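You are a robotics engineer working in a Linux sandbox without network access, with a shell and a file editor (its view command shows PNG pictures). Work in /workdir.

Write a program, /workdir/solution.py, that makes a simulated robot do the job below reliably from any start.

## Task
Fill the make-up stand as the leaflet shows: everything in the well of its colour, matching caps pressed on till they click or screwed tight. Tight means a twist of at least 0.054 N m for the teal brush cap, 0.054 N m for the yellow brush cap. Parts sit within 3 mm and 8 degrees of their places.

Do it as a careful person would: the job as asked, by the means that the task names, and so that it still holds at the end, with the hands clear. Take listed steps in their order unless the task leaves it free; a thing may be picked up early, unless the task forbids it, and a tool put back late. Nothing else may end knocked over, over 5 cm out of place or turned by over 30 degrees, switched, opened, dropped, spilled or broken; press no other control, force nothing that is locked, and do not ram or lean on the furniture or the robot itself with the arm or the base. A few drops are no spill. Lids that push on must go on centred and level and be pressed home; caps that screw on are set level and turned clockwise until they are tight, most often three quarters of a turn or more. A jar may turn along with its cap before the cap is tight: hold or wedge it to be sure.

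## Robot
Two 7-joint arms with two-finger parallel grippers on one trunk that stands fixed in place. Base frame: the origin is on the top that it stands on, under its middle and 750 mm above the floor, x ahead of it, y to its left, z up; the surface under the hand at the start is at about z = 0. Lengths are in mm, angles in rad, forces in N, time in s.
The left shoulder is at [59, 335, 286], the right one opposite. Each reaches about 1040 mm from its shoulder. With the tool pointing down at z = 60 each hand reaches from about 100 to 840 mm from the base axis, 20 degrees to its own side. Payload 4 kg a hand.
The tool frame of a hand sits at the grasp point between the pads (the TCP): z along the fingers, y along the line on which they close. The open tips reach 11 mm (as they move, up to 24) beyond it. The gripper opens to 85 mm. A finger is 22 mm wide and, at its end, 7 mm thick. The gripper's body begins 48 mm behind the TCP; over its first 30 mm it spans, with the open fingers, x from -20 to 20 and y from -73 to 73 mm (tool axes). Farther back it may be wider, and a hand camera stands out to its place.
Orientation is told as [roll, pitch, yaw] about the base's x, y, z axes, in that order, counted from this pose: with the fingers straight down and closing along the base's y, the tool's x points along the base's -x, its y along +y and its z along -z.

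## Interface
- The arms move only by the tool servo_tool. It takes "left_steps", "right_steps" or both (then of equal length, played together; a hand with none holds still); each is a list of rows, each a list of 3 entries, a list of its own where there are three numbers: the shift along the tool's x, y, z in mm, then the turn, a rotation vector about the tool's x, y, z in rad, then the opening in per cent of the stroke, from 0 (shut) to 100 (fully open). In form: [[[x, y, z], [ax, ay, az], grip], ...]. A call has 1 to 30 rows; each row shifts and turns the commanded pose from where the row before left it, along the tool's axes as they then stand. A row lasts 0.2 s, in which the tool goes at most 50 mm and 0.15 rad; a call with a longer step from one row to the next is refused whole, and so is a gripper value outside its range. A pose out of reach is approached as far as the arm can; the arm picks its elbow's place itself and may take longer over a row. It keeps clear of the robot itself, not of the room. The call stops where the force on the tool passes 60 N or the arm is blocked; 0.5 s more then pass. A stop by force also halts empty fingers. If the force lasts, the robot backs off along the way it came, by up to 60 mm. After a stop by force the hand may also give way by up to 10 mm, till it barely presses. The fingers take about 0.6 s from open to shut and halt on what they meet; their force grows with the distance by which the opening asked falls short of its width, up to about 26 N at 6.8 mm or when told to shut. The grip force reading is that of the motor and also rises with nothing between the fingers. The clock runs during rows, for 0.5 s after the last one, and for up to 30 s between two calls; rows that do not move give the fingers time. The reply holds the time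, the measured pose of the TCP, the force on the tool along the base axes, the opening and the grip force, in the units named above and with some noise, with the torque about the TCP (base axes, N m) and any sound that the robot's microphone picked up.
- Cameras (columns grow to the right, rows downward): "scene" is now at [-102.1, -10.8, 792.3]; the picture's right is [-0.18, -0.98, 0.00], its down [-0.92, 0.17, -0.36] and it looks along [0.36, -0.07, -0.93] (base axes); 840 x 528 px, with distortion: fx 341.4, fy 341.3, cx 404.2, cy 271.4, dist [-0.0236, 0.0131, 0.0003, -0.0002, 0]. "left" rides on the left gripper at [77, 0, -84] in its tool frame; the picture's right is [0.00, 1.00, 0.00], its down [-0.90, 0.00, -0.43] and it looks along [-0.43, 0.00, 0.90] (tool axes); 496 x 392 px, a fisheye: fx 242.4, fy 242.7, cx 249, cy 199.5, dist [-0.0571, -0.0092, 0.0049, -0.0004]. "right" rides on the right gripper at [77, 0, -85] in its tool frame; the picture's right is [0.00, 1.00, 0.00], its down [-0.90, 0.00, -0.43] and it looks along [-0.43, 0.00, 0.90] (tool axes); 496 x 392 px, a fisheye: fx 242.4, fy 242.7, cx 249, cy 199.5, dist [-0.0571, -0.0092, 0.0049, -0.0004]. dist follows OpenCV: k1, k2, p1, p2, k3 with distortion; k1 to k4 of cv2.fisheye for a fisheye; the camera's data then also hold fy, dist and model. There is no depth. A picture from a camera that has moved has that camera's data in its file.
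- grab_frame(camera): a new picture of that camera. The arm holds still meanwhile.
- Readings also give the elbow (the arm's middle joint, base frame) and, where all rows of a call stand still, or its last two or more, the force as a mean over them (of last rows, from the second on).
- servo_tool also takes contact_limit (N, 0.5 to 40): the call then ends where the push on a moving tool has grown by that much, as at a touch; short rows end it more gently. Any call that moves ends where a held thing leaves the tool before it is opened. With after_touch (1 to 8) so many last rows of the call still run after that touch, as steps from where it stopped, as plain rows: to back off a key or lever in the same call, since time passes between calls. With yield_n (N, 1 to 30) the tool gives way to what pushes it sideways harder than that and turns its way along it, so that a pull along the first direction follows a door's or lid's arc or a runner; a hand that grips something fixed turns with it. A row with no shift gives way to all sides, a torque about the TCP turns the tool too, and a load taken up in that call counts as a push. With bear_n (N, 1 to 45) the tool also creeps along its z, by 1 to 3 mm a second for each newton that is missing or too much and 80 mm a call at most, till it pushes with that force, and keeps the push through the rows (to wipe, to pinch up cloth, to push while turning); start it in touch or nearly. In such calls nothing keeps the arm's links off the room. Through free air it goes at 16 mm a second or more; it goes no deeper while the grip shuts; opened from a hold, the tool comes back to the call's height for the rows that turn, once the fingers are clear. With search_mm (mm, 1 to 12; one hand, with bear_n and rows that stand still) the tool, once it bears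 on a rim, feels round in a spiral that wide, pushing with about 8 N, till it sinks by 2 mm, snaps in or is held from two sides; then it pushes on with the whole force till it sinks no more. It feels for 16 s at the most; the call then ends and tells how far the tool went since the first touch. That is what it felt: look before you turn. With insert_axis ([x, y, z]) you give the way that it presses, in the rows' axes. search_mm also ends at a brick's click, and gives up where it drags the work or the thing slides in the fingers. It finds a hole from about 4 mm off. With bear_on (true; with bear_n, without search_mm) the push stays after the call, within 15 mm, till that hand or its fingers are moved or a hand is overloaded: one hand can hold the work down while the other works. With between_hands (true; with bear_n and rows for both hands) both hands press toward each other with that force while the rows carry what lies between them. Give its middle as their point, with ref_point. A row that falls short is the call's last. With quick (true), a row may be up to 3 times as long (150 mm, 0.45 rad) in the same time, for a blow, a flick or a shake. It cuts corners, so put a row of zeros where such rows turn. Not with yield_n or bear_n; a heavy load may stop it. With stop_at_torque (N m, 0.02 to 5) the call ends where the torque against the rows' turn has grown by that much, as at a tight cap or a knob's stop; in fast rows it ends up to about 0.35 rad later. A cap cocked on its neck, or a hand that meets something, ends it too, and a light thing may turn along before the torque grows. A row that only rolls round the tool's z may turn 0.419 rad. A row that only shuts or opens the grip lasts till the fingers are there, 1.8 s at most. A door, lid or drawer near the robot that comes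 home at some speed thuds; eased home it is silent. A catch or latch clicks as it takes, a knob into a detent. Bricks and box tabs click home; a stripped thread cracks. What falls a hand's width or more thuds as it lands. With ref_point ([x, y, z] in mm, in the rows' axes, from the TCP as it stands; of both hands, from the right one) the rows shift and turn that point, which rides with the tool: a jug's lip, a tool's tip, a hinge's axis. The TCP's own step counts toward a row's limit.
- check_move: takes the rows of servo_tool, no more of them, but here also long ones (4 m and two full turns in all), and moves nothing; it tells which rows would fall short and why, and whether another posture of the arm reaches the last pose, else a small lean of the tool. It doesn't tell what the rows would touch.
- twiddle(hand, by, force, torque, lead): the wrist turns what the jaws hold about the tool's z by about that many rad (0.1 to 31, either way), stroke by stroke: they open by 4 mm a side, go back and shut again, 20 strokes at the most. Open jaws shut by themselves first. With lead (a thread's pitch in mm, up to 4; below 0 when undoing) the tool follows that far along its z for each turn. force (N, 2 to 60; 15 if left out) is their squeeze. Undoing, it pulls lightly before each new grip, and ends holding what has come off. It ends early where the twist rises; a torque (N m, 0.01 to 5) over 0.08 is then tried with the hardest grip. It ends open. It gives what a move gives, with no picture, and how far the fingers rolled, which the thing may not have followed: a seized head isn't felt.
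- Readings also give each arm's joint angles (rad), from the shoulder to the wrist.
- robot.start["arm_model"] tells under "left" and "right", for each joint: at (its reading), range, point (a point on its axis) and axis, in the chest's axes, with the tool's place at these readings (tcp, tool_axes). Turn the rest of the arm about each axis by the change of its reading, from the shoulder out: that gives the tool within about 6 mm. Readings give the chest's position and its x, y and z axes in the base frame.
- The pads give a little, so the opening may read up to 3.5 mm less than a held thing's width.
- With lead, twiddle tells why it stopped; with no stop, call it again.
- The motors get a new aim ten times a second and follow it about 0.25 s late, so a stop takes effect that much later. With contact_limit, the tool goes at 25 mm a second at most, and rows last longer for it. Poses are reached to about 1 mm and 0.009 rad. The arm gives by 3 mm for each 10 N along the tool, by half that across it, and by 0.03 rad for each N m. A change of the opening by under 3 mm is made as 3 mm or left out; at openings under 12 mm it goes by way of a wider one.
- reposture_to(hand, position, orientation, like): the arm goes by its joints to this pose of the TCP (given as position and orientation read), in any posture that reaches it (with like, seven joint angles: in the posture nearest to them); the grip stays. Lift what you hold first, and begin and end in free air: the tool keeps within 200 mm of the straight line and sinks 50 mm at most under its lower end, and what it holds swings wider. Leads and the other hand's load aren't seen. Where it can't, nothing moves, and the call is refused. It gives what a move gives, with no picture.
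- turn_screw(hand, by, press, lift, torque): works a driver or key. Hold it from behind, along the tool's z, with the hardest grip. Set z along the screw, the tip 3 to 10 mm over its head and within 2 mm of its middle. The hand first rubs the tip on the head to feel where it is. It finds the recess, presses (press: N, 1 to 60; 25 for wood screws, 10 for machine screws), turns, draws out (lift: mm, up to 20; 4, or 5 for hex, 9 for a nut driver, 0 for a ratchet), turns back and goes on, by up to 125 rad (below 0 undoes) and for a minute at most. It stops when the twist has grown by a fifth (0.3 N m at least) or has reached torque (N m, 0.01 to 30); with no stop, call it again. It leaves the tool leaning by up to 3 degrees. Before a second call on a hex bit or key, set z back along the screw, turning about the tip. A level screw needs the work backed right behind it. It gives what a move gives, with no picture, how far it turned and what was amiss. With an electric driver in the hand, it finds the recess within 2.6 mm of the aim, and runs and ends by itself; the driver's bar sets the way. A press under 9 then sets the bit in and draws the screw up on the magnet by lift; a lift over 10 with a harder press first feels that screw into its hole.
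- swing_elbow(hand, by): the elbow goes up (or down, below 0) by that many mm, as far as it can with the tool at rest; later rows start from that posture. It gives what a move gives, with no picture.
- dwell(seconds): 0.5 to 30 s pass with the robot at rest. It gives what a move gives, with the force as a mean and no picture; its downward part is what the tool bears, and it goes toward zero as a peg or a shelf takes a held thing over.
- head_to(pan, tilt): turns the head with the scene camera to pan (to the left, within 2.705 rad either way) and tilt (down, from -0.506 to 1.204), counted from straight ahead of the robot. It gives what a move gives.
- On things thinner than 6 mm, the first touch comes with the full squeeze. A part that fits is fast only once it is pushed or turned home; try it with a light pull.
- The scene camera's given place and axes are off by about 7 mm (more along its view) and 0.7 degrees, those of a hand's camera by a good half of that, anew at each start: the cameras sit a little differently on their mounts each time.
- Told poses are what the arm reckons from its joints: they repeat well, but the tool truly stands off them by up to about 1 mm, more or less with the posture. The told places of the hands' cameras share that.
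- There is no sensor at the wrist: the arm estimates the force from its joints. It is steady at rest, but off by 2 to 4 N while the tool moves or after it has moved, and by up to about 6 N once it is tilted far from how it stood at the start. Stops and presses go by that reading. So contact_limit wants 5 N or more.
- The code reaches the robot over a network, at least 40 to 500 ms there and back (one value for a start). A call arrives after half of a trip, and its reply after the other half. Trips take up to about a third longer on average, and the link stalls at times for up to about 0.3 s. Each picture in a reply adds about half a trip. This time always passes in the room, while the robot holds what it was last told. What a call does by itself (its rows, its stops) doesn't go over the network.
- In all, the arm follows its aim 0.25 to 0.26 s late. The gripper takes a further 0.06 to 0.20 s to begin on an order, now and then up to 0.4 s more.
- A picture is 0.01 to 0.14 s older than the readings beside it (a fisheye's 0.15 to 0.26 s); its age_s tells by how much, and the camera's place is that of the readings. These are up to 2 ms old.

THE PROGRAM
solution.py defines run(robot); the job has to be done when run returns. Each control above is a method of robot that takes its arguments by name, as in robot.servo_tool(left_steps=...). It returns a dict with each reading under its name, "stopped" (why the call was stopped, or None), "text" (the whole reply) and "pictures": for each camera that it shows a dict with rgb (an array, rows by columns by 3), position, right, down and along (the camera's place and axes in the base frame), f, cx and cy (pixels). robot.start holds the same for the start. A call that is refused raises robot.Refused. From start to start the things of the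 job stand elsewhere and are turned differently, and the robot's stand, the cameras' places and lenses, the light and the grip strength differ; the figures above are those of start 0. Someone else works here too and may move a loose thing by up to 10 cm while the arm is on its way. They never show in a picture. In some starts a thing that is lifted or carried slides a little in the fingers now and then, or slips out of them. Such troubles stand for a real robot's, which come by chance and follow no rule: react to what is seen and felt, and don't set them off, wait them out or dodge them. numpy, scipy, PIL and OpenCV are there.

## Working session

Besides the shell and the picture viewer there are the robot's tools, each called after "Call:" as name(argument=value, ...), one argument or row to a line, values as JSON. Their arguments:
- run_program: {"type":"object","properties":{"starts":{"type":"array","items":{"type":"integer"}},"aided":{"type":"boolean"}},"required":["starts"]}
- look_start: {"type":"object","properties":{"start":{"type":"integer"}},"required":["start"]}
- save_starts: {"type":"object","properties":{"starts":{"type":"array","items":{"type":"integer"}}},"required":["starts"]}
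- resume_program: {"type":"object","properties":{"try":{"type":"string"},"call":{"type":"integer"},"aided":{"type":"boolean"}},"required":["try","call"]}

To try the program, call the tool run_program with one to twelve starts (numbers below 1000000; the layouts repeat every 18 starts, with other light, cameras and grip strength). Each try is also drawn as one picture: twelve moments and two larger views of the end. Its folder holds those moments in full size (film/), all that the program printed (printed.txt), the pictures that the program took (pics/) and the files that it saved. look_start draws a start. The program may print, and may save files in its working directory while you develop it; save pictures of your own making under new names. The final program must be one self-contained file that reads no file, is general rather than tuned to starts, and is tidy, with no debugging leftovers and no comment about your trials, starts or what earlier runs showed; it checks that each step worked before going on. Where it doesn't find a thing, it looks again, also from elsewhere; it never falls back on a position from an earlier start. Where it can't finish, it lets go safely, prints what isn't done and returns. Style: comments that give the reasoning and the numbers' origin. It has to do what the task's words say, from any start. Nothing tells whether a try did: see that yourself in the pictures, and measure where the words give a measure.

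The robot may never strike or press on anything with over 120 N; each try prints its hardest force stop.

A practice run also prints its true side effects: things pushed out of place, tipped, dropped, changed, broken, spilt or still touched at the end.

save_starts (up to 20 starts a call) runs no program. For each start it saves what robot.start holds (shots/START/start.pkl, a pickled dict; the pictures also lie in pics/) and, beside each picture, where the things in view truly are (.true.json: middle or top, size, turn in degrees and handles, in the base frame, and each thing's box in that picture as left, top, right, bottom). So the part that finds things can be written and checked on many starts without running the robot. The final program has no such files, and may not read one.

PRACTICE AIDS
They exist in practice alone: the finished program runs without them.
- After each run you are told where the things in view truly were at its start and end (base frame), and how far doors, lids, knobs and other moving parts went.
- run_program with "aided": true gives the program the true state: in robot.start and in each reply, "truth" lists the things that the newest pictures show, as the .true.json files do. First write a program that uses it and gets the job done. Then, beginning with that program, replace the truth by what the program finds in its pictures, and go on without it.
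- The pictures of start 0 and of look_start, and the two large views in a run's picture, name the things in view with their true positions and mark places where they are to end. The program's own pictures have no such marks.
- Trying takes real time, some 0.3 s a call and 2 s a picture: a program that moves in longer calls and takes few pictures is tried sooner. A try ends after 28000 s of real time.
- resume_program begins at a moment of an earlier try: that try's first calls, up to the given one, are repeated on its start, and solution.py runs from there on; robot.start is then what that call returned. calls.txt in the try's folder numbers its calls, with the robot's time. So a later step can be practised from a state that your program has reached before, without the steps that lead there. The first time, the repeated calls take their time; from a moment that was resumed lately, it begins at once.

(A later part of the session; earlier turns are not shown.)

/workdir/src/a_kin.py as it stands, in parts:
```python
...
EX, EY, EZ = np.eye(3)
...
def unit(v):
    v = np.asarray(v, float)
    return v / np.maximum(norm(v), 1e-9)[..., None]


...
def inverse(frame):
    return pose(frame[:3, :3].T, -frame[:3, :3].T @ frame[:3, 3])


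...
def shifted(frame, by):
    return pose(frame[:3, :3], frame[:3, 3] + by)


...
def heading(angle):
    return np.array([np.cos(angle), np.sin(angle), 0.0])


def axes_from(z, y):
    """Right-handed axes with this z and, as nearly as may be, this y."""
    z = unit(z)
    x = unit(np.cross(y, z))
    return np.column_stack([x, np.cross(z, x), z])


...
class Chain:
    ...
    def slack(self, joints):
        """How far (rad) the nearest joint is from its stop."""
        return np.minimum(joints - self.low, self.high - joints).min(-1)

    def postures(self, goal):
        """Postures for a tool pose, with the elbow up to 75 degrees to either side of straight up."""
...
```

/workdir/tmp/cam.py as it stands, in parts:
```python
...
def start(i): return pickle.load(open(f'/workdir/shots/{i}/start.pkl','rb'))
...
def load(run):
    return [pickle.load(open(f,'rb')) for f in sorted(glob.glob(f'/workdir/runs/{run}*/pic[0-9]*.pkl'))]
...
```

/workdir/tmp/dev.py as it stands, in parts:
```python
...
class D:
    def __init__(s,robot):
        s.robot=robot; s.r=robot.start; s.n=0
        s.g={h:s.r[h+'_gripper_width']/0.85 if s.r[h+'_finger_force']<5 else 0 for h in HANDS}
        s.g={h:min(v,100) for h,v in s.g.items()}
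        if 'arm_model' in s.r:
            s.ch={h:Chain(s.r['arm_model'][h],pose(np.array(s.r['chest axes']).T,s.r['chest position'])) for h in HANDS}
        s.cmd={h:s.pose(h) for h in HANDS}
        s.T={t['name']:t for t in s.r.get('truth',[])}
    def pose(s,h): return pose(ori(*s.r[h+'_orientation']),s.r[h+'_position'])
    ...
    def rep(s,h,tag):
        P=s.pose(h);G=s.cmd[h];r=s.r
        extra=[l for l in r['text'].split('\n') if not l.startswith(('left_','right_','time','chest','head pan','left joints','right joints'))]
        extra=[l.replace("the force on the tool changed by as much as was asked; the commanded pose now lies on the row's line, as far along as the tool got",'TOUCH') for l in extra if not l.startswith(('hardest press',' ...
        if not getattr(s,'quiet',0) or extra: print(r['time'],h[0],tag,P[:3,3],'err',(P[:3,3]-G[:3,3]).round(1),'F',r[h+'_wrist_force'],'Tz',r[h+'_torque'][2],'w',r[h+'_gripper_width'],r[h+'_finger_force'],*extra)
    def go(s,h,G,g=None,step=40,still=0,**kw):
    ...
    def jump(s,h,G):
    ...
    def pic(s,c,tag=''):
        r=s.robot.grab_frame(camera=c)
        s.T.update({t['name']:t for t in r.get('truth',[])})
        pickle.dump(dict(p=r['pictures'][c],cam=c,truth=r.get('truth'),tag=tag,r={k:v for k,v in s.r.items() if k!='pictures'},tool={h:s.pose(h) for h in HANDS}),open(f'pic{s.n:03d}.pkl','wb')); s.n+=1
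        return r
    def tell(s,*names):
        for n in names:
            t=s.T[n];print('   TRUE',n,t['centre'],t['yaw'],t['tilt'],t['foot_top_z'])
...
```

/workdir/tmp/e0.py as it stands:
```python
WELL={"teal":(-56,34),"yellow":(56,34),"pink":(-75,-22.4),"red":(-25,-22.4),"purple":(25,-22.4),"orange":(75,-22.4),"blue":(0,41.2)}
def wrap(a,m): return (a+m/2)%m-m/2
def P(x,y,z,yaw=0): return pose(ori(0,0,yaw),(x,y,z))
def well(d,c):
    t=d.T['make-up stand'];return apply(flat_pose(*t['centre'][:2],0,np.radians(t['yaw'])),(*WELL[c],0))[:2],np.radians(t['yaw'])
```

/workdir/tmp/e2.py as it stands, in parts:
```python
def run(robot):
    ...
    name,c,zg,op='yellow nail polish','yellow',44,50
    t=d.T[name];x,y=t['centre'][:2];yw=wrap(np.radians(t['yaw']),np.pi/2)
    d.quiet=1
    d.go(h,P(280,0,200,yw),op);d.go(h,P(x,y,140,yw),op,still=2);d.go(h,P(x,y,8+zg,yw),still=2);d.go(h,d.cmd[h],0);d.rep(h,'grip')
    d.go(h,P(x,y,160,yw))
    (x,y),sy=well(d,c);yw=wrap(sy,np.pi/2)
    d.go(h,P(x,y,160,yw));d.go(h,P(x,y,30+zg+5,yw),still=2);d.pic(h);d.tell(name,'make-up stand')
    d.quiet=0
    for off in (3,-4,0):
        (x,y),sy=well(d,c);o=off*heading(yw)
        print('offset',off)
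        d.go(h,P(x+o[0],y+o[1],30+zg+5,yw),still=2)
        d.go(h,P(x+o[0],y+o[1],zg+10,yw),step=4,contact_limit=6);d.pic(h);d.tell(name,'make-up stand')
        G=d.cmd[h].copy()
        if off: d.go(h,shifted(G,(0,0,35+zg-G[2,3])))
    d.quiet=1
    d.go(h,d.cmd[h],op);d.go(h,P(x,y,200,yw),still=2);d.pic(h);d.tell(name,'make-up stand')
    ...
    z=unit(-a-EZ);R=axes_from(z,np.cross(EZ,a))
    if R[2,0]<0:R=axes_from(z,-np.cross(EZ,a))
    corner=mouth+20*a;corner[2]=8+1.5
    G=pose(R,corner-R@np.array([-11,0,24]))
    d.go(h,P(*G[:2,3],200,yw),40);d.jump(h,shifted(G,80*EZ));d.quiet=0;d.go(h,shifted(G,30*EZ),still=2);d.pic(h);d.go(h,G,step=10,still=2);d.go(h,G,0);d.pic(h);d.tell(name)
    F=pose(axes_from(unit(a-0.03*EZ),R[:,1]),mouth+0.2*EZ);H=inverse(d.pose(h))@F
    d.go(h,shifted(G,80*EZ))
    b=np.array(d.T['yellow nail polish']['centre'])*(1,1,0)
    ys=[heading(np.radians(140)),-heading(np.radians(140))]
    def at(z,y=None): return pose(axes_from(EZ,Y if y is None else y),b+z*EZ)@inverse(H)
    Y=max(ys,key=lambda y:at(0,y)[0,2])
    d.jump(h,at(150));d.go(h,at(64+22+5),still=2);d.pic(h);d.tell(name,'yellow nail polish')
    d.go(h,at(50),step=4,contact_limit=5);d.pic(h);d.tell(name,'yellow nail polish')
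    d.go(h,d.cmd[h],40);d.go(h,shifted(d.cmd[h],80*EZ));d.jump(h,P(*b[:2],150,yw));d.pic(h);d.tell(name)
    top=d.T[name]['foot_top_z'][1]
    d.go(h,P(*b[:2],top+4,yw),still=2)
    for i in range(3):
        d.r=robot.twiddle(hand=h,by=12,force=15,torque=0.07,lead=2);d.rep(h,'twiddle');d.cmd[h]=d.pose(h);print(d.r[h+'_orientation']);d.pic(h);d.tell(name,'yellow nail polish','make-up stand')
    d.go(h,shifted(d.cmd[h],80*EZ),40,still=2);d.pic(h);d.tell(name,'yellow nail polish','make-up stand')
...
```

Call:
run_program(
  starts=[9],
  aided=true,
)

```text
start 9: the program ran to its end; ended at 116 s after 48 calls; force stops 1, the hardest at 60 N; side effects: none; picture: runs/009_start9/film.png
truly, at the start (base frame, mm): make-up stand middle [267.0, 1.0, 15.0], turned -74.0 degrees; pink lipstick middle [378.0, 162.0, 44.0], turned 96.0 degrees; red lipstick middle [271.0, 198.0, 44.0], turned -61.0 degrees; purple lipstick middle [386.0, 258.0, 44.0], turned 104.0 degrees; orange lipstick middle [315.0, 162.0, 44.0], turned 134.0 degrees; teal nail polish middle [379.0, 315.0, 33.0], turned 47.0 degrees; yellow nail polish middle [203.0, 238.0, 33.0], turned 121.0 degrees; blue blusher brush middle [385.0, 210.0, 65.0], turned 90.0 degrees; pink lipstick cap middle [343.0, -163.0, 30.0], turned -155.0 degrees; red lipstick cap middle [303.0, -258.0, 30.0], turned -42.0 degrees; purple lipstick cap middle [261.0, -346.0, 30.0], turned -170.0 degrees; orange lipstick cap middle [172.0, -199.0, 10.0], turned -87.0 degrees; teal brush cap middle [172.0, -269.0, 10.0], turned 179.0 degrees; yellow brush cap middle [392.0, -243.0, 18.0], turned -127.0 degrees; make-up stand leaflet middle [547.0, -64.0, 133.0], turned -96.0 degrees; make-up stand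 parts board middle [310.0, 240.0, 16.0], turned -90.0 degrees
truly, at the end (base frame, mm): make-up stand middle [266.0, 1.0, 15.0], turned -75.0 degrees; pink lipstick middle [378.0, 162.0, 44.0], turned 96.0 degrees; red lipstick middle [271.0, 198.0, 44.0], turned -61.0 degrees; purple lipstick middle [386.0, 258.0, 44.0], turned 104.0 degrees; orange lipstick middle [315.0, 162.0, 44.0], turned 134.0 degrees; teal nail polish middle [379.0, 315.0, 33.0], turned 47.0 degrees; yellow nail polish middle [314.0, -44.0, 39.0], turned 102.0 degrees; blue blusher brush middle [385.0, 210.0, 65.0], turned 90.0 degrees; pink lipstick cap middle [343.0, -163.0, 30.0], turned -155.0 degrees; red lipstick cap middle [303.0, -258.0, 30.0], turned -42.0 degrees; purple lipstick cap middle [261.0, -346.0, 30.0], turned -170.0 degrees; orange lipstick cap middle [172.0, -199.0, 10.0], turned -87.0 degrees; teal brush cap middle [172.0, -269.0, 10.0], turned 179.0 degrees; yellow brush cap middle [419.0, -127.0, 10.0], turned -117.0 degrees; make-up stand leaflet middle [547.0, -64.0, 133.0], turned -96.0 degrees; make-up stand fittings board middle [310.0, -260.0, 17.0], turned -90.0 degrees
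truly, parts that move: trolley castor turns from 0 (shut) to 360 (open) degrees: 0 at the start, 0 to 0 on the way, 0 at the end; trolley wheel turns from 0 (shut) to 360 (open) degrees: 0 at the start, 0 to 0 on the way, 0 at the end
, 0.19]
   TRUE yellow brush cap [419.0, -127.0, 10.0] -117.0 92 [-4.0, 24.0]
   TRUE yellow nail polish [314.0, -44.0, 39.0] 102.0 0 [14.0, 64.0]
   TRUE make-up stand [266.0, 1.0, 15.0] -75.0 0 [0.0, 30.0]
115.5 r go [314.3 -44.5 133.5] err [-0.9 -0.3  0. ] F [-0.6, 1.4, 1.0] Tz -0.05 w 33.9 0.0
   TRUE yellow brush cap [419.0, -127.0, 10.0] -117.0 92 [-4.0, 24.0]
   TRUE yellow nail polish [314.0, -44.0, 39.0] 102.0 0 [14.0, 64.0]
   TRUE make-up stand [266.0, 1.0, 15.0] -75.0 0 [0.0, 30.0]
```

```bash
cd /workdir; cut -c1-520 runs/009_start9/printed.txt
```

```text
3.5 l go [329.9 330.3 330.6] err [-0.1  0.3  0.6] F [-1.3, -1.8, -0.2] Tz -0.14 w 85.3 0.1
   TRUE yellow nail polish [315.0, -44.0, 60.0] 106.0 0 [35.0, 85.0]
   TRUE make-up stand [267.0, 1.0, 15.0] -74.0 0 [0.0, 30.0]
offset 3
20.4 r go [318.1 -42.6  78.9] err [ 0.1  0.  -0.1] F [-0.6, 1.1, 0.4] Tz -0.03 w 28.1 25.7
22.0 r go [318.5 -41.9  73.9] err [ 0.5  0.7 19.9] F [-1.2, -0.1, 1.6] Tz 0.04 w 28.1 24.7 stopped in row 3 (right hand): TOUCH
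   TRUE yellow nail polish [318.0, -42.0, 55.0] 106.0 0 [30.0, 80.0]
   TRUE make-up stand [267.0, 1.0, 15.0] -74.0 0 [0.0, 30.0]
23.8 r go [318.6 -43.1  78.8] err [ 0.1 -1.2 -0.2] F [0.3, 1.0, 0.2] Tz -0.12 w 28.1 24.5
offset -4
25.3 r go [311.8 -45.   78.8] err [ 0.5 -0.4 -0.2] F [1.1, 1.0, 1.7] Tz -0.1 w 28.1 24.5
26.9 r go [311.  -44.8  73.9] err [-0.3 -0.2 19.9] F [0.1, 0.3, 2.9] Tz -0.09 w 28.1 25.2 stopped in row 3 (right hand): TOUCH
   TRUE yellow nail polish [310.0, -45.0, 55.0] 106.0 0 [30.0, 80.0]
   TRUE make-up stand [267.0, 1.0, 15.0] -74.0 0 [0.0, 30.0]
28.6 r go [311.5 -45.5  79.3] err [ 0.5 -0.7  0.3] F [-0.6, 0.2, 1.0] Tz -0.16 w 28.1 24.5
offset 0
30.2 r go [315.3 -43.6  79. ] err [ 0.2 -0.1  0. ] F [-1.2, -0.3, 1.3] Tz -0.1 w 28.1 24.8
32.7 r go [315.2 -44.1  58.1] err [ 0.1 -0.6  4.1] F [0.0, -0.4, 2.6] Tz 0.04 w 28.1 24.6 stopped in row 7 (right hand): TOUCH
   TRUE yellow nail polish [315.0, -44.0, 39.0] 106.0 0 [14.0, 64.0]
   TRUE make-up stand [267.0, 1.0, 15.0] -74.0 0 [0.0, 30.0]
   TRUE yellow nail polish [315.0, -44.0, 39.0] 106.0 0 [14.0, 64.0]
   TRUE make-up stand [267.0, 1.0, 15.0] -74.0 0 [0.0, 30.0]
    dq [-1.185 -1.075 -1.352  0.415 -2.374 -1.578 -2.176] miss [ 0.073 -0.021  0.103 -0.003 -0.047  0.061  0.055]
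49.6 r go [ 374.2 -229.6   63.9] err [-0.1  0.  -0.3] F [-0.1, 1.2, 0.6] Tz -0.11 w 33.9 0.1
52.3 r go [ 374.7 -229.4   34. ] err [ 0.4  0.2 -0.2] F [0.6, 0.2, 2.7] Tz -0.11 w 33.9 0.0
53.8 r go [ 374.7 -229.3   34.1] err [ 0.4  0.3 -0.1] F [0.6, 0.3, 3.0] Tz -0.1 w 19.7 24.7
   TRUE yellow brush cap [392.0, -243.0, 18.0] -127.0 92 [7.0, 29.0]
57.5 r go [ 373.7 -229.9  114.3] err [-0.6 -0.3  0.1] F [0.2, 1.8, 0.2] Tz -0.39 w 19.7 24.8
NO POSTURE [304.63  -57.183 178.571]
61.4 r go [ 328.  -114.9  118.2] err [ 23.4 -57.7  -1.4] F [1.2, 0.8, 1.8] Tz -0.16 w 19.1 24.3 right hand out of reach, approached as far as the arm can: row 11 (row 11: joint 4 at its end (1 is at the shoulder); short by 4.0 mm and 0.052 rad)
   TRUE yellow brush cap [337.0, -112.0, 92.0] 169.0 34 [60.0, 124.0]
   TRUE yellow nail polish [315.0, -44.0, 39.0] 106.0 0 [14.0, 64.0]
63.9 r go [ 328.  -109.3  116. ] err [ 23.4 -52.1  37.4] F [1.9, -0.2, 1.2] Tz 0.04 w 19.1 25.1 right hand out of reach, approached as far as the arm can: row 3 (row 3: joint 4 at its end (1 is at the shoulder); short by 4.0 mm and 0.035 rad)
   TRUE yellow brush cap [337.0, -106.0, 90.0] 167.0 31 [58.0, 122.0]
   TRUE yellow nail polish [315.0, -44.0, 39.0] 106.0 0 [14.0, 64.0]
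66.1 r go [ 328.  -109.3  116. ] err [0. 0. 0.] F [1.7, -0.2, 1.4] Tz 0.04 w 34.5 0.2
67.4 r go [ 327.8 -109.9  196.7] err [-0.2 -0.6  0.7] F [0.5, 0.4, 1.7] Tz 0.04 w 34.5 0.1
74.2 r jump [314.7 -43.9 150.2] err [-0.3  0.1  0.2] F [-0.1, 0.4, 1.2] Tz -0.1 w 34.5 0.0
    dq [ 1.403  1.316  0.2   -0.457 -1.306 -1.989 -0.131] miss [ 0.002 -0.007  0.012  0.002 -0.008  0.01   0.01 ]
   TRUE yellow brush cap [419.0, -127.0, 10.0] -117.0 92 [-4.0, 24.0]
76.8 r go [314.9 -44.5  53. ] err [-0.1 -0.5 25. ] F [0.3, -1.6, 6.1] Tz 0.09 w 34.5 0.5 stopped in row 5 (right hand): the force on the tool passed its limit at 60 N (the readings are from after the stop); the commanded pose is now the measured one
88.7 r twiddle [315.7 -44.3  53.6] err [0.8 0.2 0.6] F [-0.5, 0.7, 1.8] Tz -0.1 w 42.3 0.0 fingers rolled: 0.052 strokes: 2 stopped: the twist at the wrist rose to the torque asked for
[-0.002, 0.003, 0.183]
   TRUE yellow brush cap [419.0, -127.0, 10.0] -117.0 92 [-4.0, 24.0]
   TRUE yellow nail polish [314.0, -44.0, 39.0] 102.0 0 [14.0, 64.0]
   TRUE make-up stand [266.0, 1.0, 15.0] -75.0 0 [0.0, 30.0]
100.8 r twiddle [315.4 -44.4  53.6] err [-0.3 -0.1  0. ] F [0.3, 0.4, 1.3] Tz 0.04 w 42.3 0.1 fingers rolled: 0.017 strokes: 2 stopped: the twist at the wrist rose to the torque asked for
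[-0.002, 0.003, 0.187]
   TRUE yellow brush cap [419.0, -127.0, 10.0] -117.0 92 [-4.0, 24.0]
   TRUE yellow nail polish [314.0, -44.0, 39.0] 102.0 0 [14.0, 64.0]
   TRUE make-up stand [266.0, 1.0, 15.0] -75.0 0 [0.0, 30.0]
113.1 r twiddle [315.2 -44.2  53.5] err [-0.2  0.2 -0.1] F [-1.0, 1.1, 1.1] Tz -0.17 w 42.0 0.1 fingers rolled: 0.0 strokes: 2 stopped: the twist at the wrist rose to the torque asked for
[-0.002, 0.004, 0.19]
   TRUE yellow brush cap [419.0, -127.0, 10.0] -117.0 92 [-4.0, 24.0]
   TRUE yellow nail polish [314.0, -44.0, 39.0] 102.0 0 [14.0, 64.0]
   TRUE make-up stand [266.0, 1.0, 15.0] -75.0 0 [0.0, 30.0]
115.5 r go [314.3 -44.5 133.5] err [-0.9 -0.3  0. ] F [-0.6, 1.4, 1.0] Tz -0.05 w 33.9 0.0
   TRUE yellow brush cap [419.0, -127.0, 10.0] -117.0 92 [-4.0, 24.0]
   TRUE yellow nail polish [314.0, -44.0, 39.0] 102.0 0 [14.0, 64.0]
   TRUE make-up stand [266.0, 1.0, 15.0] -75.0 0 [0.0, 30.0]
                                                                                                                                                                                                                                                                                                                                                                                                                                                                                                                                        
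```

```bash
cd /workdir; python3 - <<'E'
s=open('tmp/e2.py').read()
s=s.replace("for off in (3,-4,0):","for off in (0,):")
s=s.replace("""    ys=[heading(np.radians(140)),-heading(np.radians(140))]
""","""    ys=[heading(a) for a in np.arange(0,6.28,.26)]
""").replace("Y=max(ys,key=lambda y:at(0,y)[0,2])","Y=max(ys,key=lambda y:max([0,*d.ch[h].slack(d.ch[h].postures(at(60,y)))])+2*(at(0,y)[0,2]>-.2)*(at(0,y)[0,2]<.3)*(at(0,y)[1,2]<0))")
open('tmp/e2.py','w').write(s)
E
cat src/a_kin.py tmp/dev.py tmp/e0.py tmp/e2.py > solution.py
```

```text
(no output)
```

Call:
run_program(
  starts=[9],
  aided=true,
)

```text
start 9: the program crashed; ended at 56 s after 26 calls; force stops 0; side effects: vanity yellow cap is still touched; picture: runs/010_start9/film.png
truly, at the start (base frame, mm): make-up stand middle [267.0, 1.0, 15.0], turned -74.0 degrees; pink lipstick middle [378.0, 162.0, 44.0], turned 96.0 degrees; red lipstick middle [271.0, 198.0, 44.0], turned -61.0 degrees; purple lipstick middle [386.0, 258.0, 44.0], turned 104.0 degrees; orange lipstick middle [315.0, 162.0, 44.0], turned 134.0 degrees; teal nail polish middle [379.0, 315.0, 33.0], turned 47.0 degrees; yellow nail polish middle [203.0, 238.0, 33.0], turned 121.0 degrees; blue blusher brush middle [385.0, 210.0, 65.0], turned 90.0 degrees; pink lipstick cap middle [343.0, -163.0, 30.0], turned -155.0 degrees; red lipstick cap middle [303.0, -258.0, 30.0], turned -42.0 degrees; purple lipstick cap middle [261.0, -346.0, 30.0], turned -170.0 degrees; orange lipstick cap middle [172.0, -199.0, 10.0], turned -87.0 degrees; teal brush cap middle [172.0, -269.0, 10.0], turned 179.0 degrees; yellow brush cap middle [392.0, -243.0, 18.0], turned -127.0 degrees; make-up stand leaflet middle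 [547.0, -64.0, 133.0], turned -96.0 degrees; make-up stand parts board middle [310.0, 240.0, 16.0], turned -90.0 degrees
truly, at the end (base frame, mm): make-up stand middle [267.0, 1.0, 15.0], turned -74.0 degrees; pink lipstick middle [378.0, 162.0, 44.0], turned 96.0 degrees; red lipstick middle [271.0, 198.0, 44.0], turned -61.0 degrees; purple lipstick middle [386.0, 258.0, 44.0], turned 104.0 degrees; orange lipstick middle [315.0, 162.0, 44.0], turned 134.0 degrees; teal nail polish middle [379.0, 315.0, 33.0], turned 47.0 degrees; yellow nail polish middle [272.0, 247.0, 33.0], turned 124.0 degrees; blue blusher brush middle [385.0, 210.0, 65.0], turned 90.0 degrees; pink lipstick cap middle [343.0, -163.0, 30.0], turned -155.0 degrees; red lipstick cap middle [303.0, -258.0, 30.0], turned -42.0 degrees; purple lipstick cap middle [261.0, -346.0, 30.0], turned -170.0 degrees; orange lipstick cap middle [172.0, -199.0, 10.0], turned -87.0 degrees; teal brush cap middle [172.0, -269.0, 10.0], turned 179.0 degrees; yellow brush cap middle [315.0, 70.0, 93.0], turned -44.0 degrees; make-up stand parts board middle [310.0, 240.0, 16.0], turned -90.0 degrees; cream trolley middle [488.0, 525.0, 382.0], turned -90.0 degrees
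truly, parts that move: trolley castor turns from 0 (shut) to 360 (open) degrees: 0 at the start, 0 to 0 on the way, 0 at the end; trolley wheel turns from 0 (shut) to 360 (open) degrees: 0 at the start, 0 to 0 on the way, 0 at the end
3.5 l go [330.2 330.5 330.6] err [0.2 0.5 0.6] F [-1.4, -2.0, 0.2] Tz -0.11 w 85.3 0.1
   TRUE yellow nail polish [272.0, 247.0, 33.0] 124.0 0 [8.0, 58.0]
   TRUE make-up stand [267.0, 1.0, 15.0] -74.0 0 [0.0, 30.0]
offset 0
22.2 r go [315.8 -43.8  78.8] err [ 0.7 -0.3 -0.2] F [-0.7, 0.3, 1.2] Tz 0.01 w 0.0 14.7
25.3 r go [315.9 -43.2  53.6] err [ 0.8  0.3 -0.4] F [-0.4, 1.2, 2.2] Tz 0.04 w 0.0 14.5
   TRUE yellow nail polish [272.0, 247.0, 33.0] 124.0 0 [8.0, 58.0]
   TRUE make-up stand [267.0, 1.0, 15.0] -74.0 0 [0.0, 30.0]
   TRUE yellow nail polish [272.0, 247.0, 33.0] 124.0 0 [8.0, 58.0]
   TRUE make-up stand [267.0, 1.0, 15.0] -74.0 0 [0.0, 30.0]
    dq [-1.185 -1.077 -1.358  0.42  -2.371 -1.585 -2.183] miss [ 0.07  -0.021  0.101 -0.003 -0.045  0.061  0.055]
42.5 r go [ 374.2 -229.5   64.4] err [-0.1  0.1  0.2] F [-0.4, 0.6, 1.4] Tz -0.09 w 33.6 0.0
45.1 r go [ 375.  -229.    34.4] err [0.7 0.6 0.2] F [0.7, 2.1, 1.3] Tz -0.23 w 33.6 0.1
46.6 r go [ 374.9 -228.9   34.6] err [0.6 0.7 0.4] F [0.6, 2.0, 1.4] Tz -0.22 w 19.7 24.7
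   TRUE yellow brush cap [392.0, -242.0, 18.0] -126.0 92 [7.0, 29.0]
50.3 r go [ 374.1 -229.9  114.4] err [-0.2 -0.3  0.2] F [-0.2, 2.4, 1.0] Tz -0.43 w 19.1 24.5
NO POSTURE [271.03  264.266 178.637]
54.3 r go [309.2  81.6 117.4] err [  38.2 -182.7   -2.2] F [0.0, 0.5, 1.0] Tz 0.01 w 19.1 25.0 right hand out of reach, approached as far as the arm can: row 12 (row 12: the arm would meet the other arm; short by 19.0 mm and 0.087 rad)
   TRUE yellow brush cap [315.0, 70.0, 93.0] -44.0 39 [61.0, 124.0]
   TRUE yellow nail polish [272.0, 247.0, 33.0] 124.0 0 [8.0, 58.0]
Traceback (most recent call last):
  File "solution.py", line 253, in run
    d.go(h,at(50),step=4,contact_limit=5);d.pic(h);d.tell(name,'yellow nail polish')
    ~~~~^^^^^^^^^^^^^^^^^^^^^^^^^^^^^^^^^
  File "solution.py", line 191, in go
    s.r=s.robot.servo_tool(**{h+'_steps':rows},**kw); s.cmd[h]=G; s.rep(h,'go')
        ~~~~~~~~~~~~~~~~~~^^^^^^^^^^^^^^^^^^^^^^^^^^
Refused: the rows must be a list of 1 to 30 entries
```

```bash
cd /workdir; cut -c1-420 runs/010_start9/printed.txt | grep -v '^ *$' | tail -n +9; cat runs/010_start9/calls.txt | cut -c1-100 | tail -22
```

```text
   TRUE yellow nail polish [272.0, 247.0, 33.0] 124.0 0 [8.0, 58.0]
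   TRUE make-up stand [267.0, 1.0, 15.0] -74.0 0 [0.0, 30.0]
    dq [-1.185 -1.077 -1.358  0.42  -2.371 -1.585 -2.183] miss [ 0.07  -0.021  0.101 -0.003 -0.045  0.061  0.055]
42.5 r go [ 374.2 -229.5   64.4] err [-0.1  0.1  0.2] F [-0.4, 0.6, 1.4] Tz -0.09 w 33.6 0.0
45.1 r go [ 375.  -229.    34.4] err [0.7 0.6 0.2] F [0.7, 2.1, 1.3] Tz -0.23 w 33.6 0.1
46.6 r go [ 374.9 -228.9   34.6] err [0.6 0.7 0.4] F [0.6, 2.0, 1.4] Tz -0.22 w 19.7 24.7
   TRUE yellow brush cap [392.0, -242.0, 18.0] -126.0 92 [7.0, 29.0]
50.3 r go [ 374.1 -229.9  114.4] err [-0.2 -0.3  0.2] F [-0.2, 2.4, 1.0] Tz -0.43 w 19.1 24.5
NO POSTURE [271.03  264.266 178.637]
54.3 r go [309.2  81.6 117.4] err [  38.2 -182.7   -2.2] F [0.0, 0.5, 1.0] Tz 0.01 w 19.1 25.0 right hand out of reach, approached as far as the arm can: row 12 (row 12: the arm would meet the other arm; short by 19.0 mm and 0.087 rad)
   TRUE yellow brush cap [315.0, 70.0, 93.0] -44.0 39 [61.0, 124.0]
   TRUE yellow nail polish [272.0, 247.0, 33.0] 124.0 0 [8.0, 58.0]
Traceback (most recent call last):
  File "solution.py", line 253, in run
    d.go(h,at(50),step=4,contact_limit=5);d.pic(h);d.tell(name,'yellow nail polish')
    ~~~~^^^^^^^^^^^^^^^^^^^^^^^^^^^^^^^^^
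  File "solution.py", line 191, in go
    s.r=s.robot.servo_tool(**{h+'_steps':rows},**kw); s.cmd[h]=G; s.rep(h,'go')
        ~~~~~~~~~~~~~~~~~~^^^^^^^^^^^^^^^^^^^^^^^^^^
Refused: the rows must be a list of 1 to 30 entries
4 11.5 s servo_tool
5 13.2 s servo_tool
6 15.4 s servo_tool
7 18.1 s servo_tool
8 20.1 s servo_tool
9 20.5 s grab_frame
10 22.2 s servo_tool
11 25.3 s servo_tool
12 25.7 s grab_frame
13 27.8 s servo_tool
14 30.0 s servo_tool
15 30.4 s grab_frame
16 32.5 s servo_tool
17 40.8 s reposture_to
18 42.5 s servo_tool
19 43.0 s grab_frame
20 45.1 s servo_tool
21 46.6 s servo_tool
22 47.0 s grab_frame
23 50.3 s servo_tool
24 54.3 s servo_tool
25 54.8 s grab_frame
```

```bash
cd /workdir; grep -n '57.5 s' runs/009_start9/calls.txt; python3 - <<'E'
import pickle;s=pickle.load(open('shots/9/start.pkl','rb'))
open('tmp/arm.py','w').write('ARM='+repr(s['arm_model'])+'\n')
t=open('tmp/dev.py').read()
t=t.replace("        if 'arm_model' in s.r:","        s.r.setdefault('arm_model',ARM)\n        if 1:")
open('tmp/dev.py','w').write(t)
E
cat > tmp/e3.py <<'E'
def run(robot):
    d=D(robot);h='right';d.pic('scene');d.pic(h);yw=.28
    name='yellow brush cap';a=heading(np.radians(143));mouth=np.array([392,-243,18])-7*a
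    z=unit(-a-EZ);R=axes_from(z,np.cross(EZ,a))
    if R[2,0]<0:R=axes_from(z,-np.cross(EZ,a))
    F=pose(axes_from(unit(a-0.03*EZ),R[:,1]),mouth+0.2*EZ);H=inverse(pose(R,(374.7,-229.3,34.1)))@F;H[1,3]=0
    b=np.array(d.T['yellow nail polish']['centre'])*(1,1,0)
    ys=[heading(a) for a in np.arange(0,6.28,.26)]
    def at(z,y=None): return pose(axes_from(EZ,Y if y is None else y),b+z*EZ)@inverse(H)
    Y=max(ys,key=lambda y:max([0,*d.ch[h].slack(d.ch[h].postures(at(60,y)))])+2*(at(0,y)[0,2]>-.2)*(at(0,y)[0,2]<.6)*(at(0,y)[1,2]<0))
    assert d.jump(h,at(150));d.go(h,at(64+22+5),still=2);d.pic(h);d.pic('scene');d.tell(name,'yellow nail polish')
    d.go(h,at(45),step=4,contact_limit=5);d.pic(h);d.tell(name,'yellow nail polish')
    d.go(h,d.cmd[h],40);d.pic(h);d.tell(name);d.go(h,shifted(d.cmd[h],80*EZ));d.jump(h,P(*b[:2],150,yw));d.pic(h);d.tell(name)
    top=d.T[name]['foot_top_z'][1];assert top>80
    d.go(h,P(*b[:2],top+2,yw),still=2)
    for i in range(3):
        d.r=robot.twiddle(hand=h,by=12,force=15,torque=0.07,lead=2);d.rep(h,'twiddle');d.cmd[h]=d.pose(h);print(d.r[h+'_orientation']);d.pic(h);d.tell(name,'yellow nail polish','make-up stand')
    d.go(h,shifted(d.cmd[h],80*EZ),40,still=2);d.pic(h);d.tell(name,'yellow nail polish','make-up stand')
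    print(' '*2000)
E
cat src/a_kin.py tmp/arm.py tmp/dev.py tmp/e0.py tmp/e3.py > solution.py
```

```text
31:31 57.5 s servo_tool
```

Call:
resume_program(
  try="009_start9",
  call=31,
  aided=true,
)

```text
start 9: the program ran to its end; ended at 163 s after 22 calls; force stops 0; side effects: none; picture: runs/011_start9/film.png
truly, at the start (base frame, mm): make-up stand middle [267.0, 1.0, 15.0], turned -74.0 degrees; pink lipstick middle [378.0, 162.0, 44.0], turned 96.0 degrees; red lipstick middle [271.0, 198.0, 44.0], turned -61.0 degrees; purple lipstick middle [386.0, 258.0, 44.0], turned 104.0 degrees; orange lipstick middle [315.0, 162.0, 44.0], turned 134.0 degrees; teal nail polish middle [379.0, 315.0, 33.0], turned 47.0 degrees; yellow nail polish middle [203.0, 238.0, 33.0], turned 121.0 degrees; blue blusher brush middle [385.0, 210.0, 65.0], turned 90.0 degrees; pink lipstick cap middle [343.0, -163.0, 30.0], turned -155.0 degrees; red lipstick cap middle [303.0, -258.0, 30.0], turned -42.0 degrees; purple lipstick cap middle [261.0, -346.0, 30.0], turned -170.0 degrees; orange lipstick cap middle [172.0, -199.0, 10.0], turned -87.0 degrees; teal brush cap middle [172.0, -269.0, 10.0], turned 179.0 degrees; yellow brush cap middle [392.0, -243.0, 18.0], turned -127.0 degrees; make-up stand leaflet middle [547.0, -64.0, 133.0], turned -96.0 degrees; make-up stand parts board middle [310.0, 240.0, 16.0], turned -90.0 degrees
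truly, at the end (base frame, mm): make-up stand middle [267.0, 1.0, 15.0], turned -74.0 degrees; pink lipstick middle [378.0, 162.0, 44.0], turned 96.0 degrees; red lipstick middle [271.0, 198.0, 44.0], turned -61.0 degrees; purple lipstick middle [386.0, 258.0, 44.0], turned 104.0 degrees; orange lipstick middle [315.0, 162.0, 44.0], turned 134.0 degrees; teal nail polish middle [379.0, 315.0, 33.0], turned 47.0 degrees; yellow nail polish middle [315.0, -44.0, 39.0], turned 106.0 degrees; blue blusher brush middle [385.0, 210.0, 65.0], turned 90.0 degrees; pink lipstick cap middle [343.0, -163.0, 30.0], turned -155.0 degrees; red lipstick cap middle [303.0, -258.0, 30.0], turned -42.0 degrees; purple lipstick cap middle [261.0, -346.0, 30.0], turned -170.0 degrees; orange lipstick cap middle [172.0, -199.0, 10.0], turned -87.0 degrees; teal brush cap middle [172.0, -269.0, 10.0], turned 179.0 degrees; yellow brush cap middle [315.0, -44.0, 60.0], turned 30.0 degrees; make-up stand leaflet middle [547.0, -64.0, 133.0], turned -96.0 degrees; cream trolley middle [488.0, 525.0, 382.0], turned -90.0 degrees
truly, parts that move: trolley castor turns from 0 (shut) to 360 (open) degrees: 0 at the start, 0 to 0 on the way, 0 at the end; trolley wheel turns from 0 (shut) to 360 (open) degrees: 0 at the start, 0 to 0 on the way, 0 at the end
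-0.009, -3.026]
   TRUE yellow brush cap [315.0, -44.0, 60.0] 30.0 0 [31.0, 89.0]
   TRUE yellow nail polish [315.0, -44.0, 39.0] 106.0 0 [14.0, 64.0]
   TRUE make-up stand [267.0, 1.0, 15.0] -74.0 0 [0.0, 30.0]
161.9 r go [314.2 -44.4 172.3] err [-0.2  0.3 -0.1] F [-0.5, 0.7, 2.6] Tz -0.14 w 33.6 0.0
   TRUE yellow brush cap [315.0, -44.0, 60.0] 30.0 0 [31.0, 89.0]
   TRUE yellow nail polish [315.0, -44.0, 39.0] 106.0 0 [14.0, 64.0]
   TRUE make-up stand [267.0, 1.0, 15.0] -74.0 0 [0.0, 30.0]
```

```bash
cd /workdir; cut -c1-420 runs/011*/printed.txt | grep -v '^ *$'; cat runs/011*/calls.txt | cut -c1-100 | tail -22 | tr '\n' ';'
```

```text
67.4 r jump [307.  -29.3 178.2] err [ 0.3  0.2 -0.4] F [0.0, -0.6, -0.2] Tz 0.0 w 19.1 24.8
    dq [-0.097  0.097 -0.515 -0.851  0.626  1.14   1.998] miss [ 0.019 -0.013  0.044 -0.001 -0.033 -0.004  0.034]
69.2 r go [306.4 -29.8 119.6] err [-0.3 -0.3  0. ] F [-0.3, 2.1, 1.6] Tz -0.18 w 19.1 25.1
   TRUE yellow brush cap [315.0, -45.0, 97.0] 30.0 2 [68.0, 127.0]
   TRUE yellow nail polish [315.0, -44.0, 39.0] 106.0 0 [14.0, 64.0]
73.5 r go [306.7 -29.5  86.9] err [ 0.  -0.  13.3] F [-0.6, 1.6, 2.2] Tz -0.05 w 19.1 24.9 stopped in row 11 (right hand): TOUCH
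   TRUE yellow brush cap [315.0, -44.0, 65.0] 30.0 0 [36.0, 94.0]
   TRUE yellow nail polish [315.0, -44.0, 39.0] 106.0 0 [14.0, 64.0]
75.7 r go [306.7 -29.5  86.9] err [0. 0. 0.] F [-0.7, 2.0, 1.4] Tz -0.07 w 34.5 0.1
   TRUE yellow brush cap [315.0, -44.0, 65.0] 30.0 0 [36.0, 94.0]
77.8 r go [306.1 -29.5 166.8] err [-0.6  0.  -0.1] F [0.0, 2.3, 0.8] Tz -0.24 w 34.5 0.2
83.7 r jump [314.8 -43.8 149.8] err [-0.2  0.2 -0.2] F [0.3, -0.9, 1.2] Tz -0.01 w 34.5 0.0
    dq [ 1.83   1.331  1.746  0.374  0.217 -0.466  1.211] miss [-0.022  0.006 -0.029  0.001  0.017  0.002 -0.015]
   TRUE yellow brush cap [315.0, -44.0, 65.0] 30.0 0 [36.0, 94.0]
86.1 r go [315.  -44.5  95.8] err [ 0.  -0.5 -0.2] F [-2.1, -0.5, 2.3] Tz 0.1 w 34.5 0.1
133.9 r twiddle [314.2 -44.2  92.5] err [-0.8 -0.2 -3.5] F [0.0, 0.8, 1.0] Tz 0.01 w 28.4 0.1 fingers rolled: 12.008 strokes: 5
[0.0, -0.005, -2.288]
   TRUE yellow brush cap [314.0, -43.0, 60.0] 62.0 0 [31.0, 89.0]
   TRUE yellow nail polish [314.0, -43.0, 39.0] 102.0 0 [14.0, 64.0]
   TRUE make-up stand [267.0, 1.0, 15.0] -74.0 0 [0.0, 30.0]
147.0 r twiddle [314.2 -44.1  92.3] err [ 0.   0.1 -0.2] F [-0.4, 2.0, 2.3] Tz 0.03 w 28.4 0.2 fingers rolled: 0.384 strokes: 2 stopped: the twist at the wrist rose to the torque asked for
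[0.0, -0.009, -2.838]
   TRUE yellow brush cap [315.0, -44.0, 60.0] 30.0 0 [31.0, 89.0]
   TRUE yellow nail polish [315.0, -44.0, 39.0] 106.0 0 [14.0, 64.0]
   TRUE make-up stand [267.0, 1.0, 15.0] -74.0 0 [0.0, 30.0]
159.5 r twiddle [314.4 -44.7  92.4] err [ 0.2 -0.6  0.1] F [-0.5, 1.5, 1.0] Tz 0.03 w 28.7 0.1 fingers rolled: 0.052 strokes: 2 stopped: the twist at the wrist rose to the torque asked for
[0.002, -0.009, -3.026]
   TRUE yellow brush cap [315.0, -44.0, 60.0] 30.0 0 [31.0, 89.0]
   TRUE yellow nail polish [315.0, -44.0, 39.0] 106.0 0 [14.0, 64.0]
   TRUE make-up stand [267.0, 1.0, 15.0] -74.0 0 [0.0, 30.0]
161.9 r go [314.2 -44.4 172.3] err [-0.2  0.3 -0.1] F [-0.5, 0.7, 2.6] Tz -0.14 w 33.6 0.0
   TRUE yellow brush cap [315.0, -44.0, 60.0] 30.0 0 [31.0, 89.0]
   TRUE yellow nail polish [315.0, -44.0, 39.0] 106.0 0 [14.0, 64.0]
   TRUE make-up stand [267.0, 1.0, 15.0] -74.0 0 [0.0, 30.0]
32 57.9 s grab_frame;33 58.6 s grab_frame;34 67.4 s reposture_to;35 69.2 s servo_tool;36 69.6 s grab_frame;37 70.2 s grab_frame;38 73.5 s servo_tool;39 73.9 s grab_frame;40 75.7 s servo_tool;41 76.1 s grab_frame;42 77.8 s servo_tool;43 83.7 s reposture_to;44 84.1 s grab_frame;45 86.1 s servo_tool;46 133.9 s twiddle;47 134.3 s grab_frame;48 147.0 s twiddle;49 147.4 s grab_frame;50 159.5 s twiddle;51 160.0 s grab_frame;52 161.9 s servo_tool;53 162.3 s grab_frame;
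```

```bash
cd /workdir
cat > tmp/e3.py <<'E'
def run(robot):
    d=D(robot);h='right';name='yellow brush cap'
    for t in (0.08,0.1,0.13,0.17,0.25,0.4):
        d.r=robot.twiddle(hand=h,by=1,force=15,torque=t,lead=2.5);d.rep(h,f'twiddle {t}');d.cmd[h]=d.pose(h);d.pic(h);d.tell(name,'yellow nail polish','make-up stand')
    print(' '*2000)
E
cat src/a_kin.py tmp/arm.py tmp/dev.py tmp/e0.py tmp/e3.py > solution.py
```

```text
(no output)
```

Call:
resume_program(
  try="011_start9",
  call=50,
  aided=true,
)

```text
start 9: the program ran to its end; ended at 231 s after 12 calls; force stops 0; side effects: none; picture: runs/012_start9/film.png
truly, at the start (base frame, mm): make-up stand middle [267.0, 1.0, 15.0], turned -74.0 degrees; pink lipstick middle [378.0, 162.0, 44.0], turned 96.0 degrees; red lipstick middle [271.0, 198.0, 44.0], turned -61.0 degrees; purple lipstick middle [386.0, 258.0, 44.0], turned 104.0 degrees; orange lipstick middle [315.0, 162.0, 44.0], turned 134.0 degrees; teal nail polish middle [379.0, 315.0, 33.0], turned 47.0 degrees; yellow nail polish middle [203.0, 238.0, 33.0], turned 121.0 degrees; blue blusher brush middle [385.0, 210.0, 65.0], turned 90.0 degrees; pink lipstick cap middle [343.0, -163.0, 30.0], turned -155.0 degrees; red lipstick cap middle [303.0, -258.0, 30.0], turned -42.0 degrees; purple lipstick cap middle [261.0, -346.0, 30.0], turned -170.0 degrees; orange lipstick cap middle [172.0, -199.0, 10.0], turned -87.0 degrees; teal brush cap middle [172.0, -269.0, 10.0], turned 179.0 degrees; yellow brush cap middle [392.0, -243.0, 18.0], turned -127.0 degrees; make-up stand leaflet middle [547.0, -64.0, 133.0], turned -96.0 degrees; make-up stand parts board middle [310.0, 240.0, 16.0], turned -90.0 degrees
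truly, at the end (base frame, mm): make-up stand middle [267.0, 1.0, 15.0], turned -74.0 degrees; pink lipstick middle [378.0, 162.0, 44.0], turned 96.0 degrees; red lipstick middle [271.0, 198.0, 44.0], turned -61.0 degrees; purple lipstick middle [386.0, 258.0, 44.0], turned 104.0 degrees; orange lipstick middle [315.0, 162.0, 44.0], turned 134.0 degrees; teal nail polish middle [379.0, 315.0, 33.0], turned 47.0 degrees; yellow nail polish middle [315.0, -43.0, 39.0], turned 102.0 degrees; blue blusher brush middle [385.0, 210.0, 65.0], turned 90.0 degrees; pink lipstick cap middle [343.0, -163.0, 30.0], turned -155.0 degrees; red lipstick cap middle [303.0, -258.0, 30.0], turned -42.0 degrees; purple lipstick cap middle [261.0, -346.0, 30.0], turned -170.0 degrees; orange lipstick cap middle [172.0, -199.0, 10.0], turned -87.0 degrees; teal brush cap middle [172.0, -269.0, 10.0], turned 179.0 degrees; yellow brush cap middle [315.0, -43.0, 60.0], turned 26.0 degrees; make-up stand leaflet middle [547.0, -64.0, 133.0], turned -96.0 degrees; make-up stand fittings board middle [310.0, -260.0, 17.0], turned -90.0 degrees
[315.0, -44.0, 60.0] 29.0 0 [31.0, 89.0]
   TRUE yellow nail polish [315.0, -44.0, 39.0] 105.0 0 [14.0, 64.0]
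   TRUE make-up stand [267.0, 1.0, 15.0] -74.0 0 [0.0, 30.0]
229.7 r twiddle 0.4 [314.5 -44.5  92.1] err [-0.4  0.1 -0.7] F [-1.5, 0.1, 0.8] Tz 0.11 w 28.4 0.0 fingers rolled: 0.995 strokes: 1
   TRUE yellow brush cap [315.0, -43.0, 60.0] 26.0 0 [31.0, 89.0]
   TRUE yellow nail polish [315.0, -43.0, 39.0] 102.0 0 [14.0, 64.0]
   TRUE make-up stand [267.0, 1.0, 15.0] -74.0 0 [0.0, 30.0]
```

```bash
cd /workdir; cut -c1-420 runs/012*/printed.txt | grep -v '^ *$'
```

```text
170.8 r twiddle 0.08 [314.  -43.8  93. ] err [0.3 0.2 0.1] F [0.0, 1.4, 0.6] Tz -0.21 w 28.7 0.0 fingers rolled: 0.035 strokes: 2 stopped: the twist at the wrist rose to the torque asked for
   TRUE yellow brush cap [315.0, -44.0, 60.0] 28.0 0 [31.0, 89.0]
   TRUE yellow nail polish [315.0, -44.0, 39.0] 104.0 0 [14.0, 64.0]
   TRUE make-up stand [267.0, 1.0, 15.0] -74.0 0 [0.0, 30.0]
183.2 r twiddle 0.1 [314.9 -43.7  93.1] err [0.9 0.1 0.1] F [0.1, 1.1, 1.2] Tz 0.01 w 28.7 0.1 fingers rolled: 0.035 strokes: 2 stopped: the twist at the wrist rose to the torque asked for
   TRUE yellow brush cap [315.0, -44.0, 60.0] 30.0 0 [31.0, 89.0]
   TRUE yellow nail polish [315.0, -44.0, 39.0] 106.0 0 [14.0, 64.0]
   TRUE make-up stand [267.0, 1.0, 15.0] -74.0 0 [0.0, 30.0]
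195.8 r twiddle 0.13 [314.9 -44.   92.9] err [ 0.  -0.3 -0.2] F [-1.4, 1.2, 1.1] Tz -0.03 w 28.4 0.1 fingers rolled: 0.035 strokes: 2 stopped: the twist at the wrist rose to the torque asked for
   TRUE yellow brush cap [315.0, -44.0, 60.0] 30.0 0 [31.0, 89.0]
   TRUE yellow nail polish [315.0, -44.0, 39.0] 106.0 0 [14.0, 64.0]
   TRUE make-up stand [267.0, 1.0, 15.0] -74.0 0 [0.0, 30.0]
208.3 r twiddle 0.17 [314.9 -44.   92.9] err [0. 0. 0.] F [-0.6, 0.1, 0.8] Tz -0.09 w 28.7 0.2 fingers rolled: 0.035 strokes: 2 stopped: the twist at the wrist rose to the torque asked for
   TRUE yellow brush cap [314.0, -44.0, 60.0] 29.0 0 [31.0, 89.0]
   TRUE yellow nail polish [314.0, -44.0, 39.0] 106.0 0 [14.0, 64.0]
   TRUE make-up stand [267.0, 1.0, 15.0] -74.0 0 [0.0, 30.0]
221.2 r twiddle 0.25 [314.9 -44.6  92.8] err [ 0.  -0.6 -0.1] F [1.0, 1.3, 1.6] Tz -0.2 w 28.7 0.0 fingers rolled: 0.192 strokes: 2 stopped: the twist at the wrist rose to the torque asked for
   TRUE yellow brush cap [315.0, -44.0, 60.0] 29.0 0 [31.0, 89.0]
   TRUE yellow nail polish [315.0, -44.0, 39.0] 105.0 0 [14.0, 64.0]
   TRUE make-up stand [267.0, 1.0, 15.0] -74.0 0 [0.0, 30.0]
229.7 r twiddle 0.4 [314.5 -44.5  92.1] err [-0.4  0.1 -0.7] F [-1.5, 0.1, 0.8] Tz 0.11 w 28.4 0.0 fingers rolled: 0.995 strokes: 1
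   TRUE yellow brush cap [315.0, -43.0, 60.0] 26.0 0 [31.0, 89.0]
   TRUE yellow nail polish [315.0, -43.0, 39.0] 102.0 0 [14.0, 64.0]
   TRUE make-up stand [267.0, 1.0, 15.0] -74.0 0 [0.0, 30.0]
```

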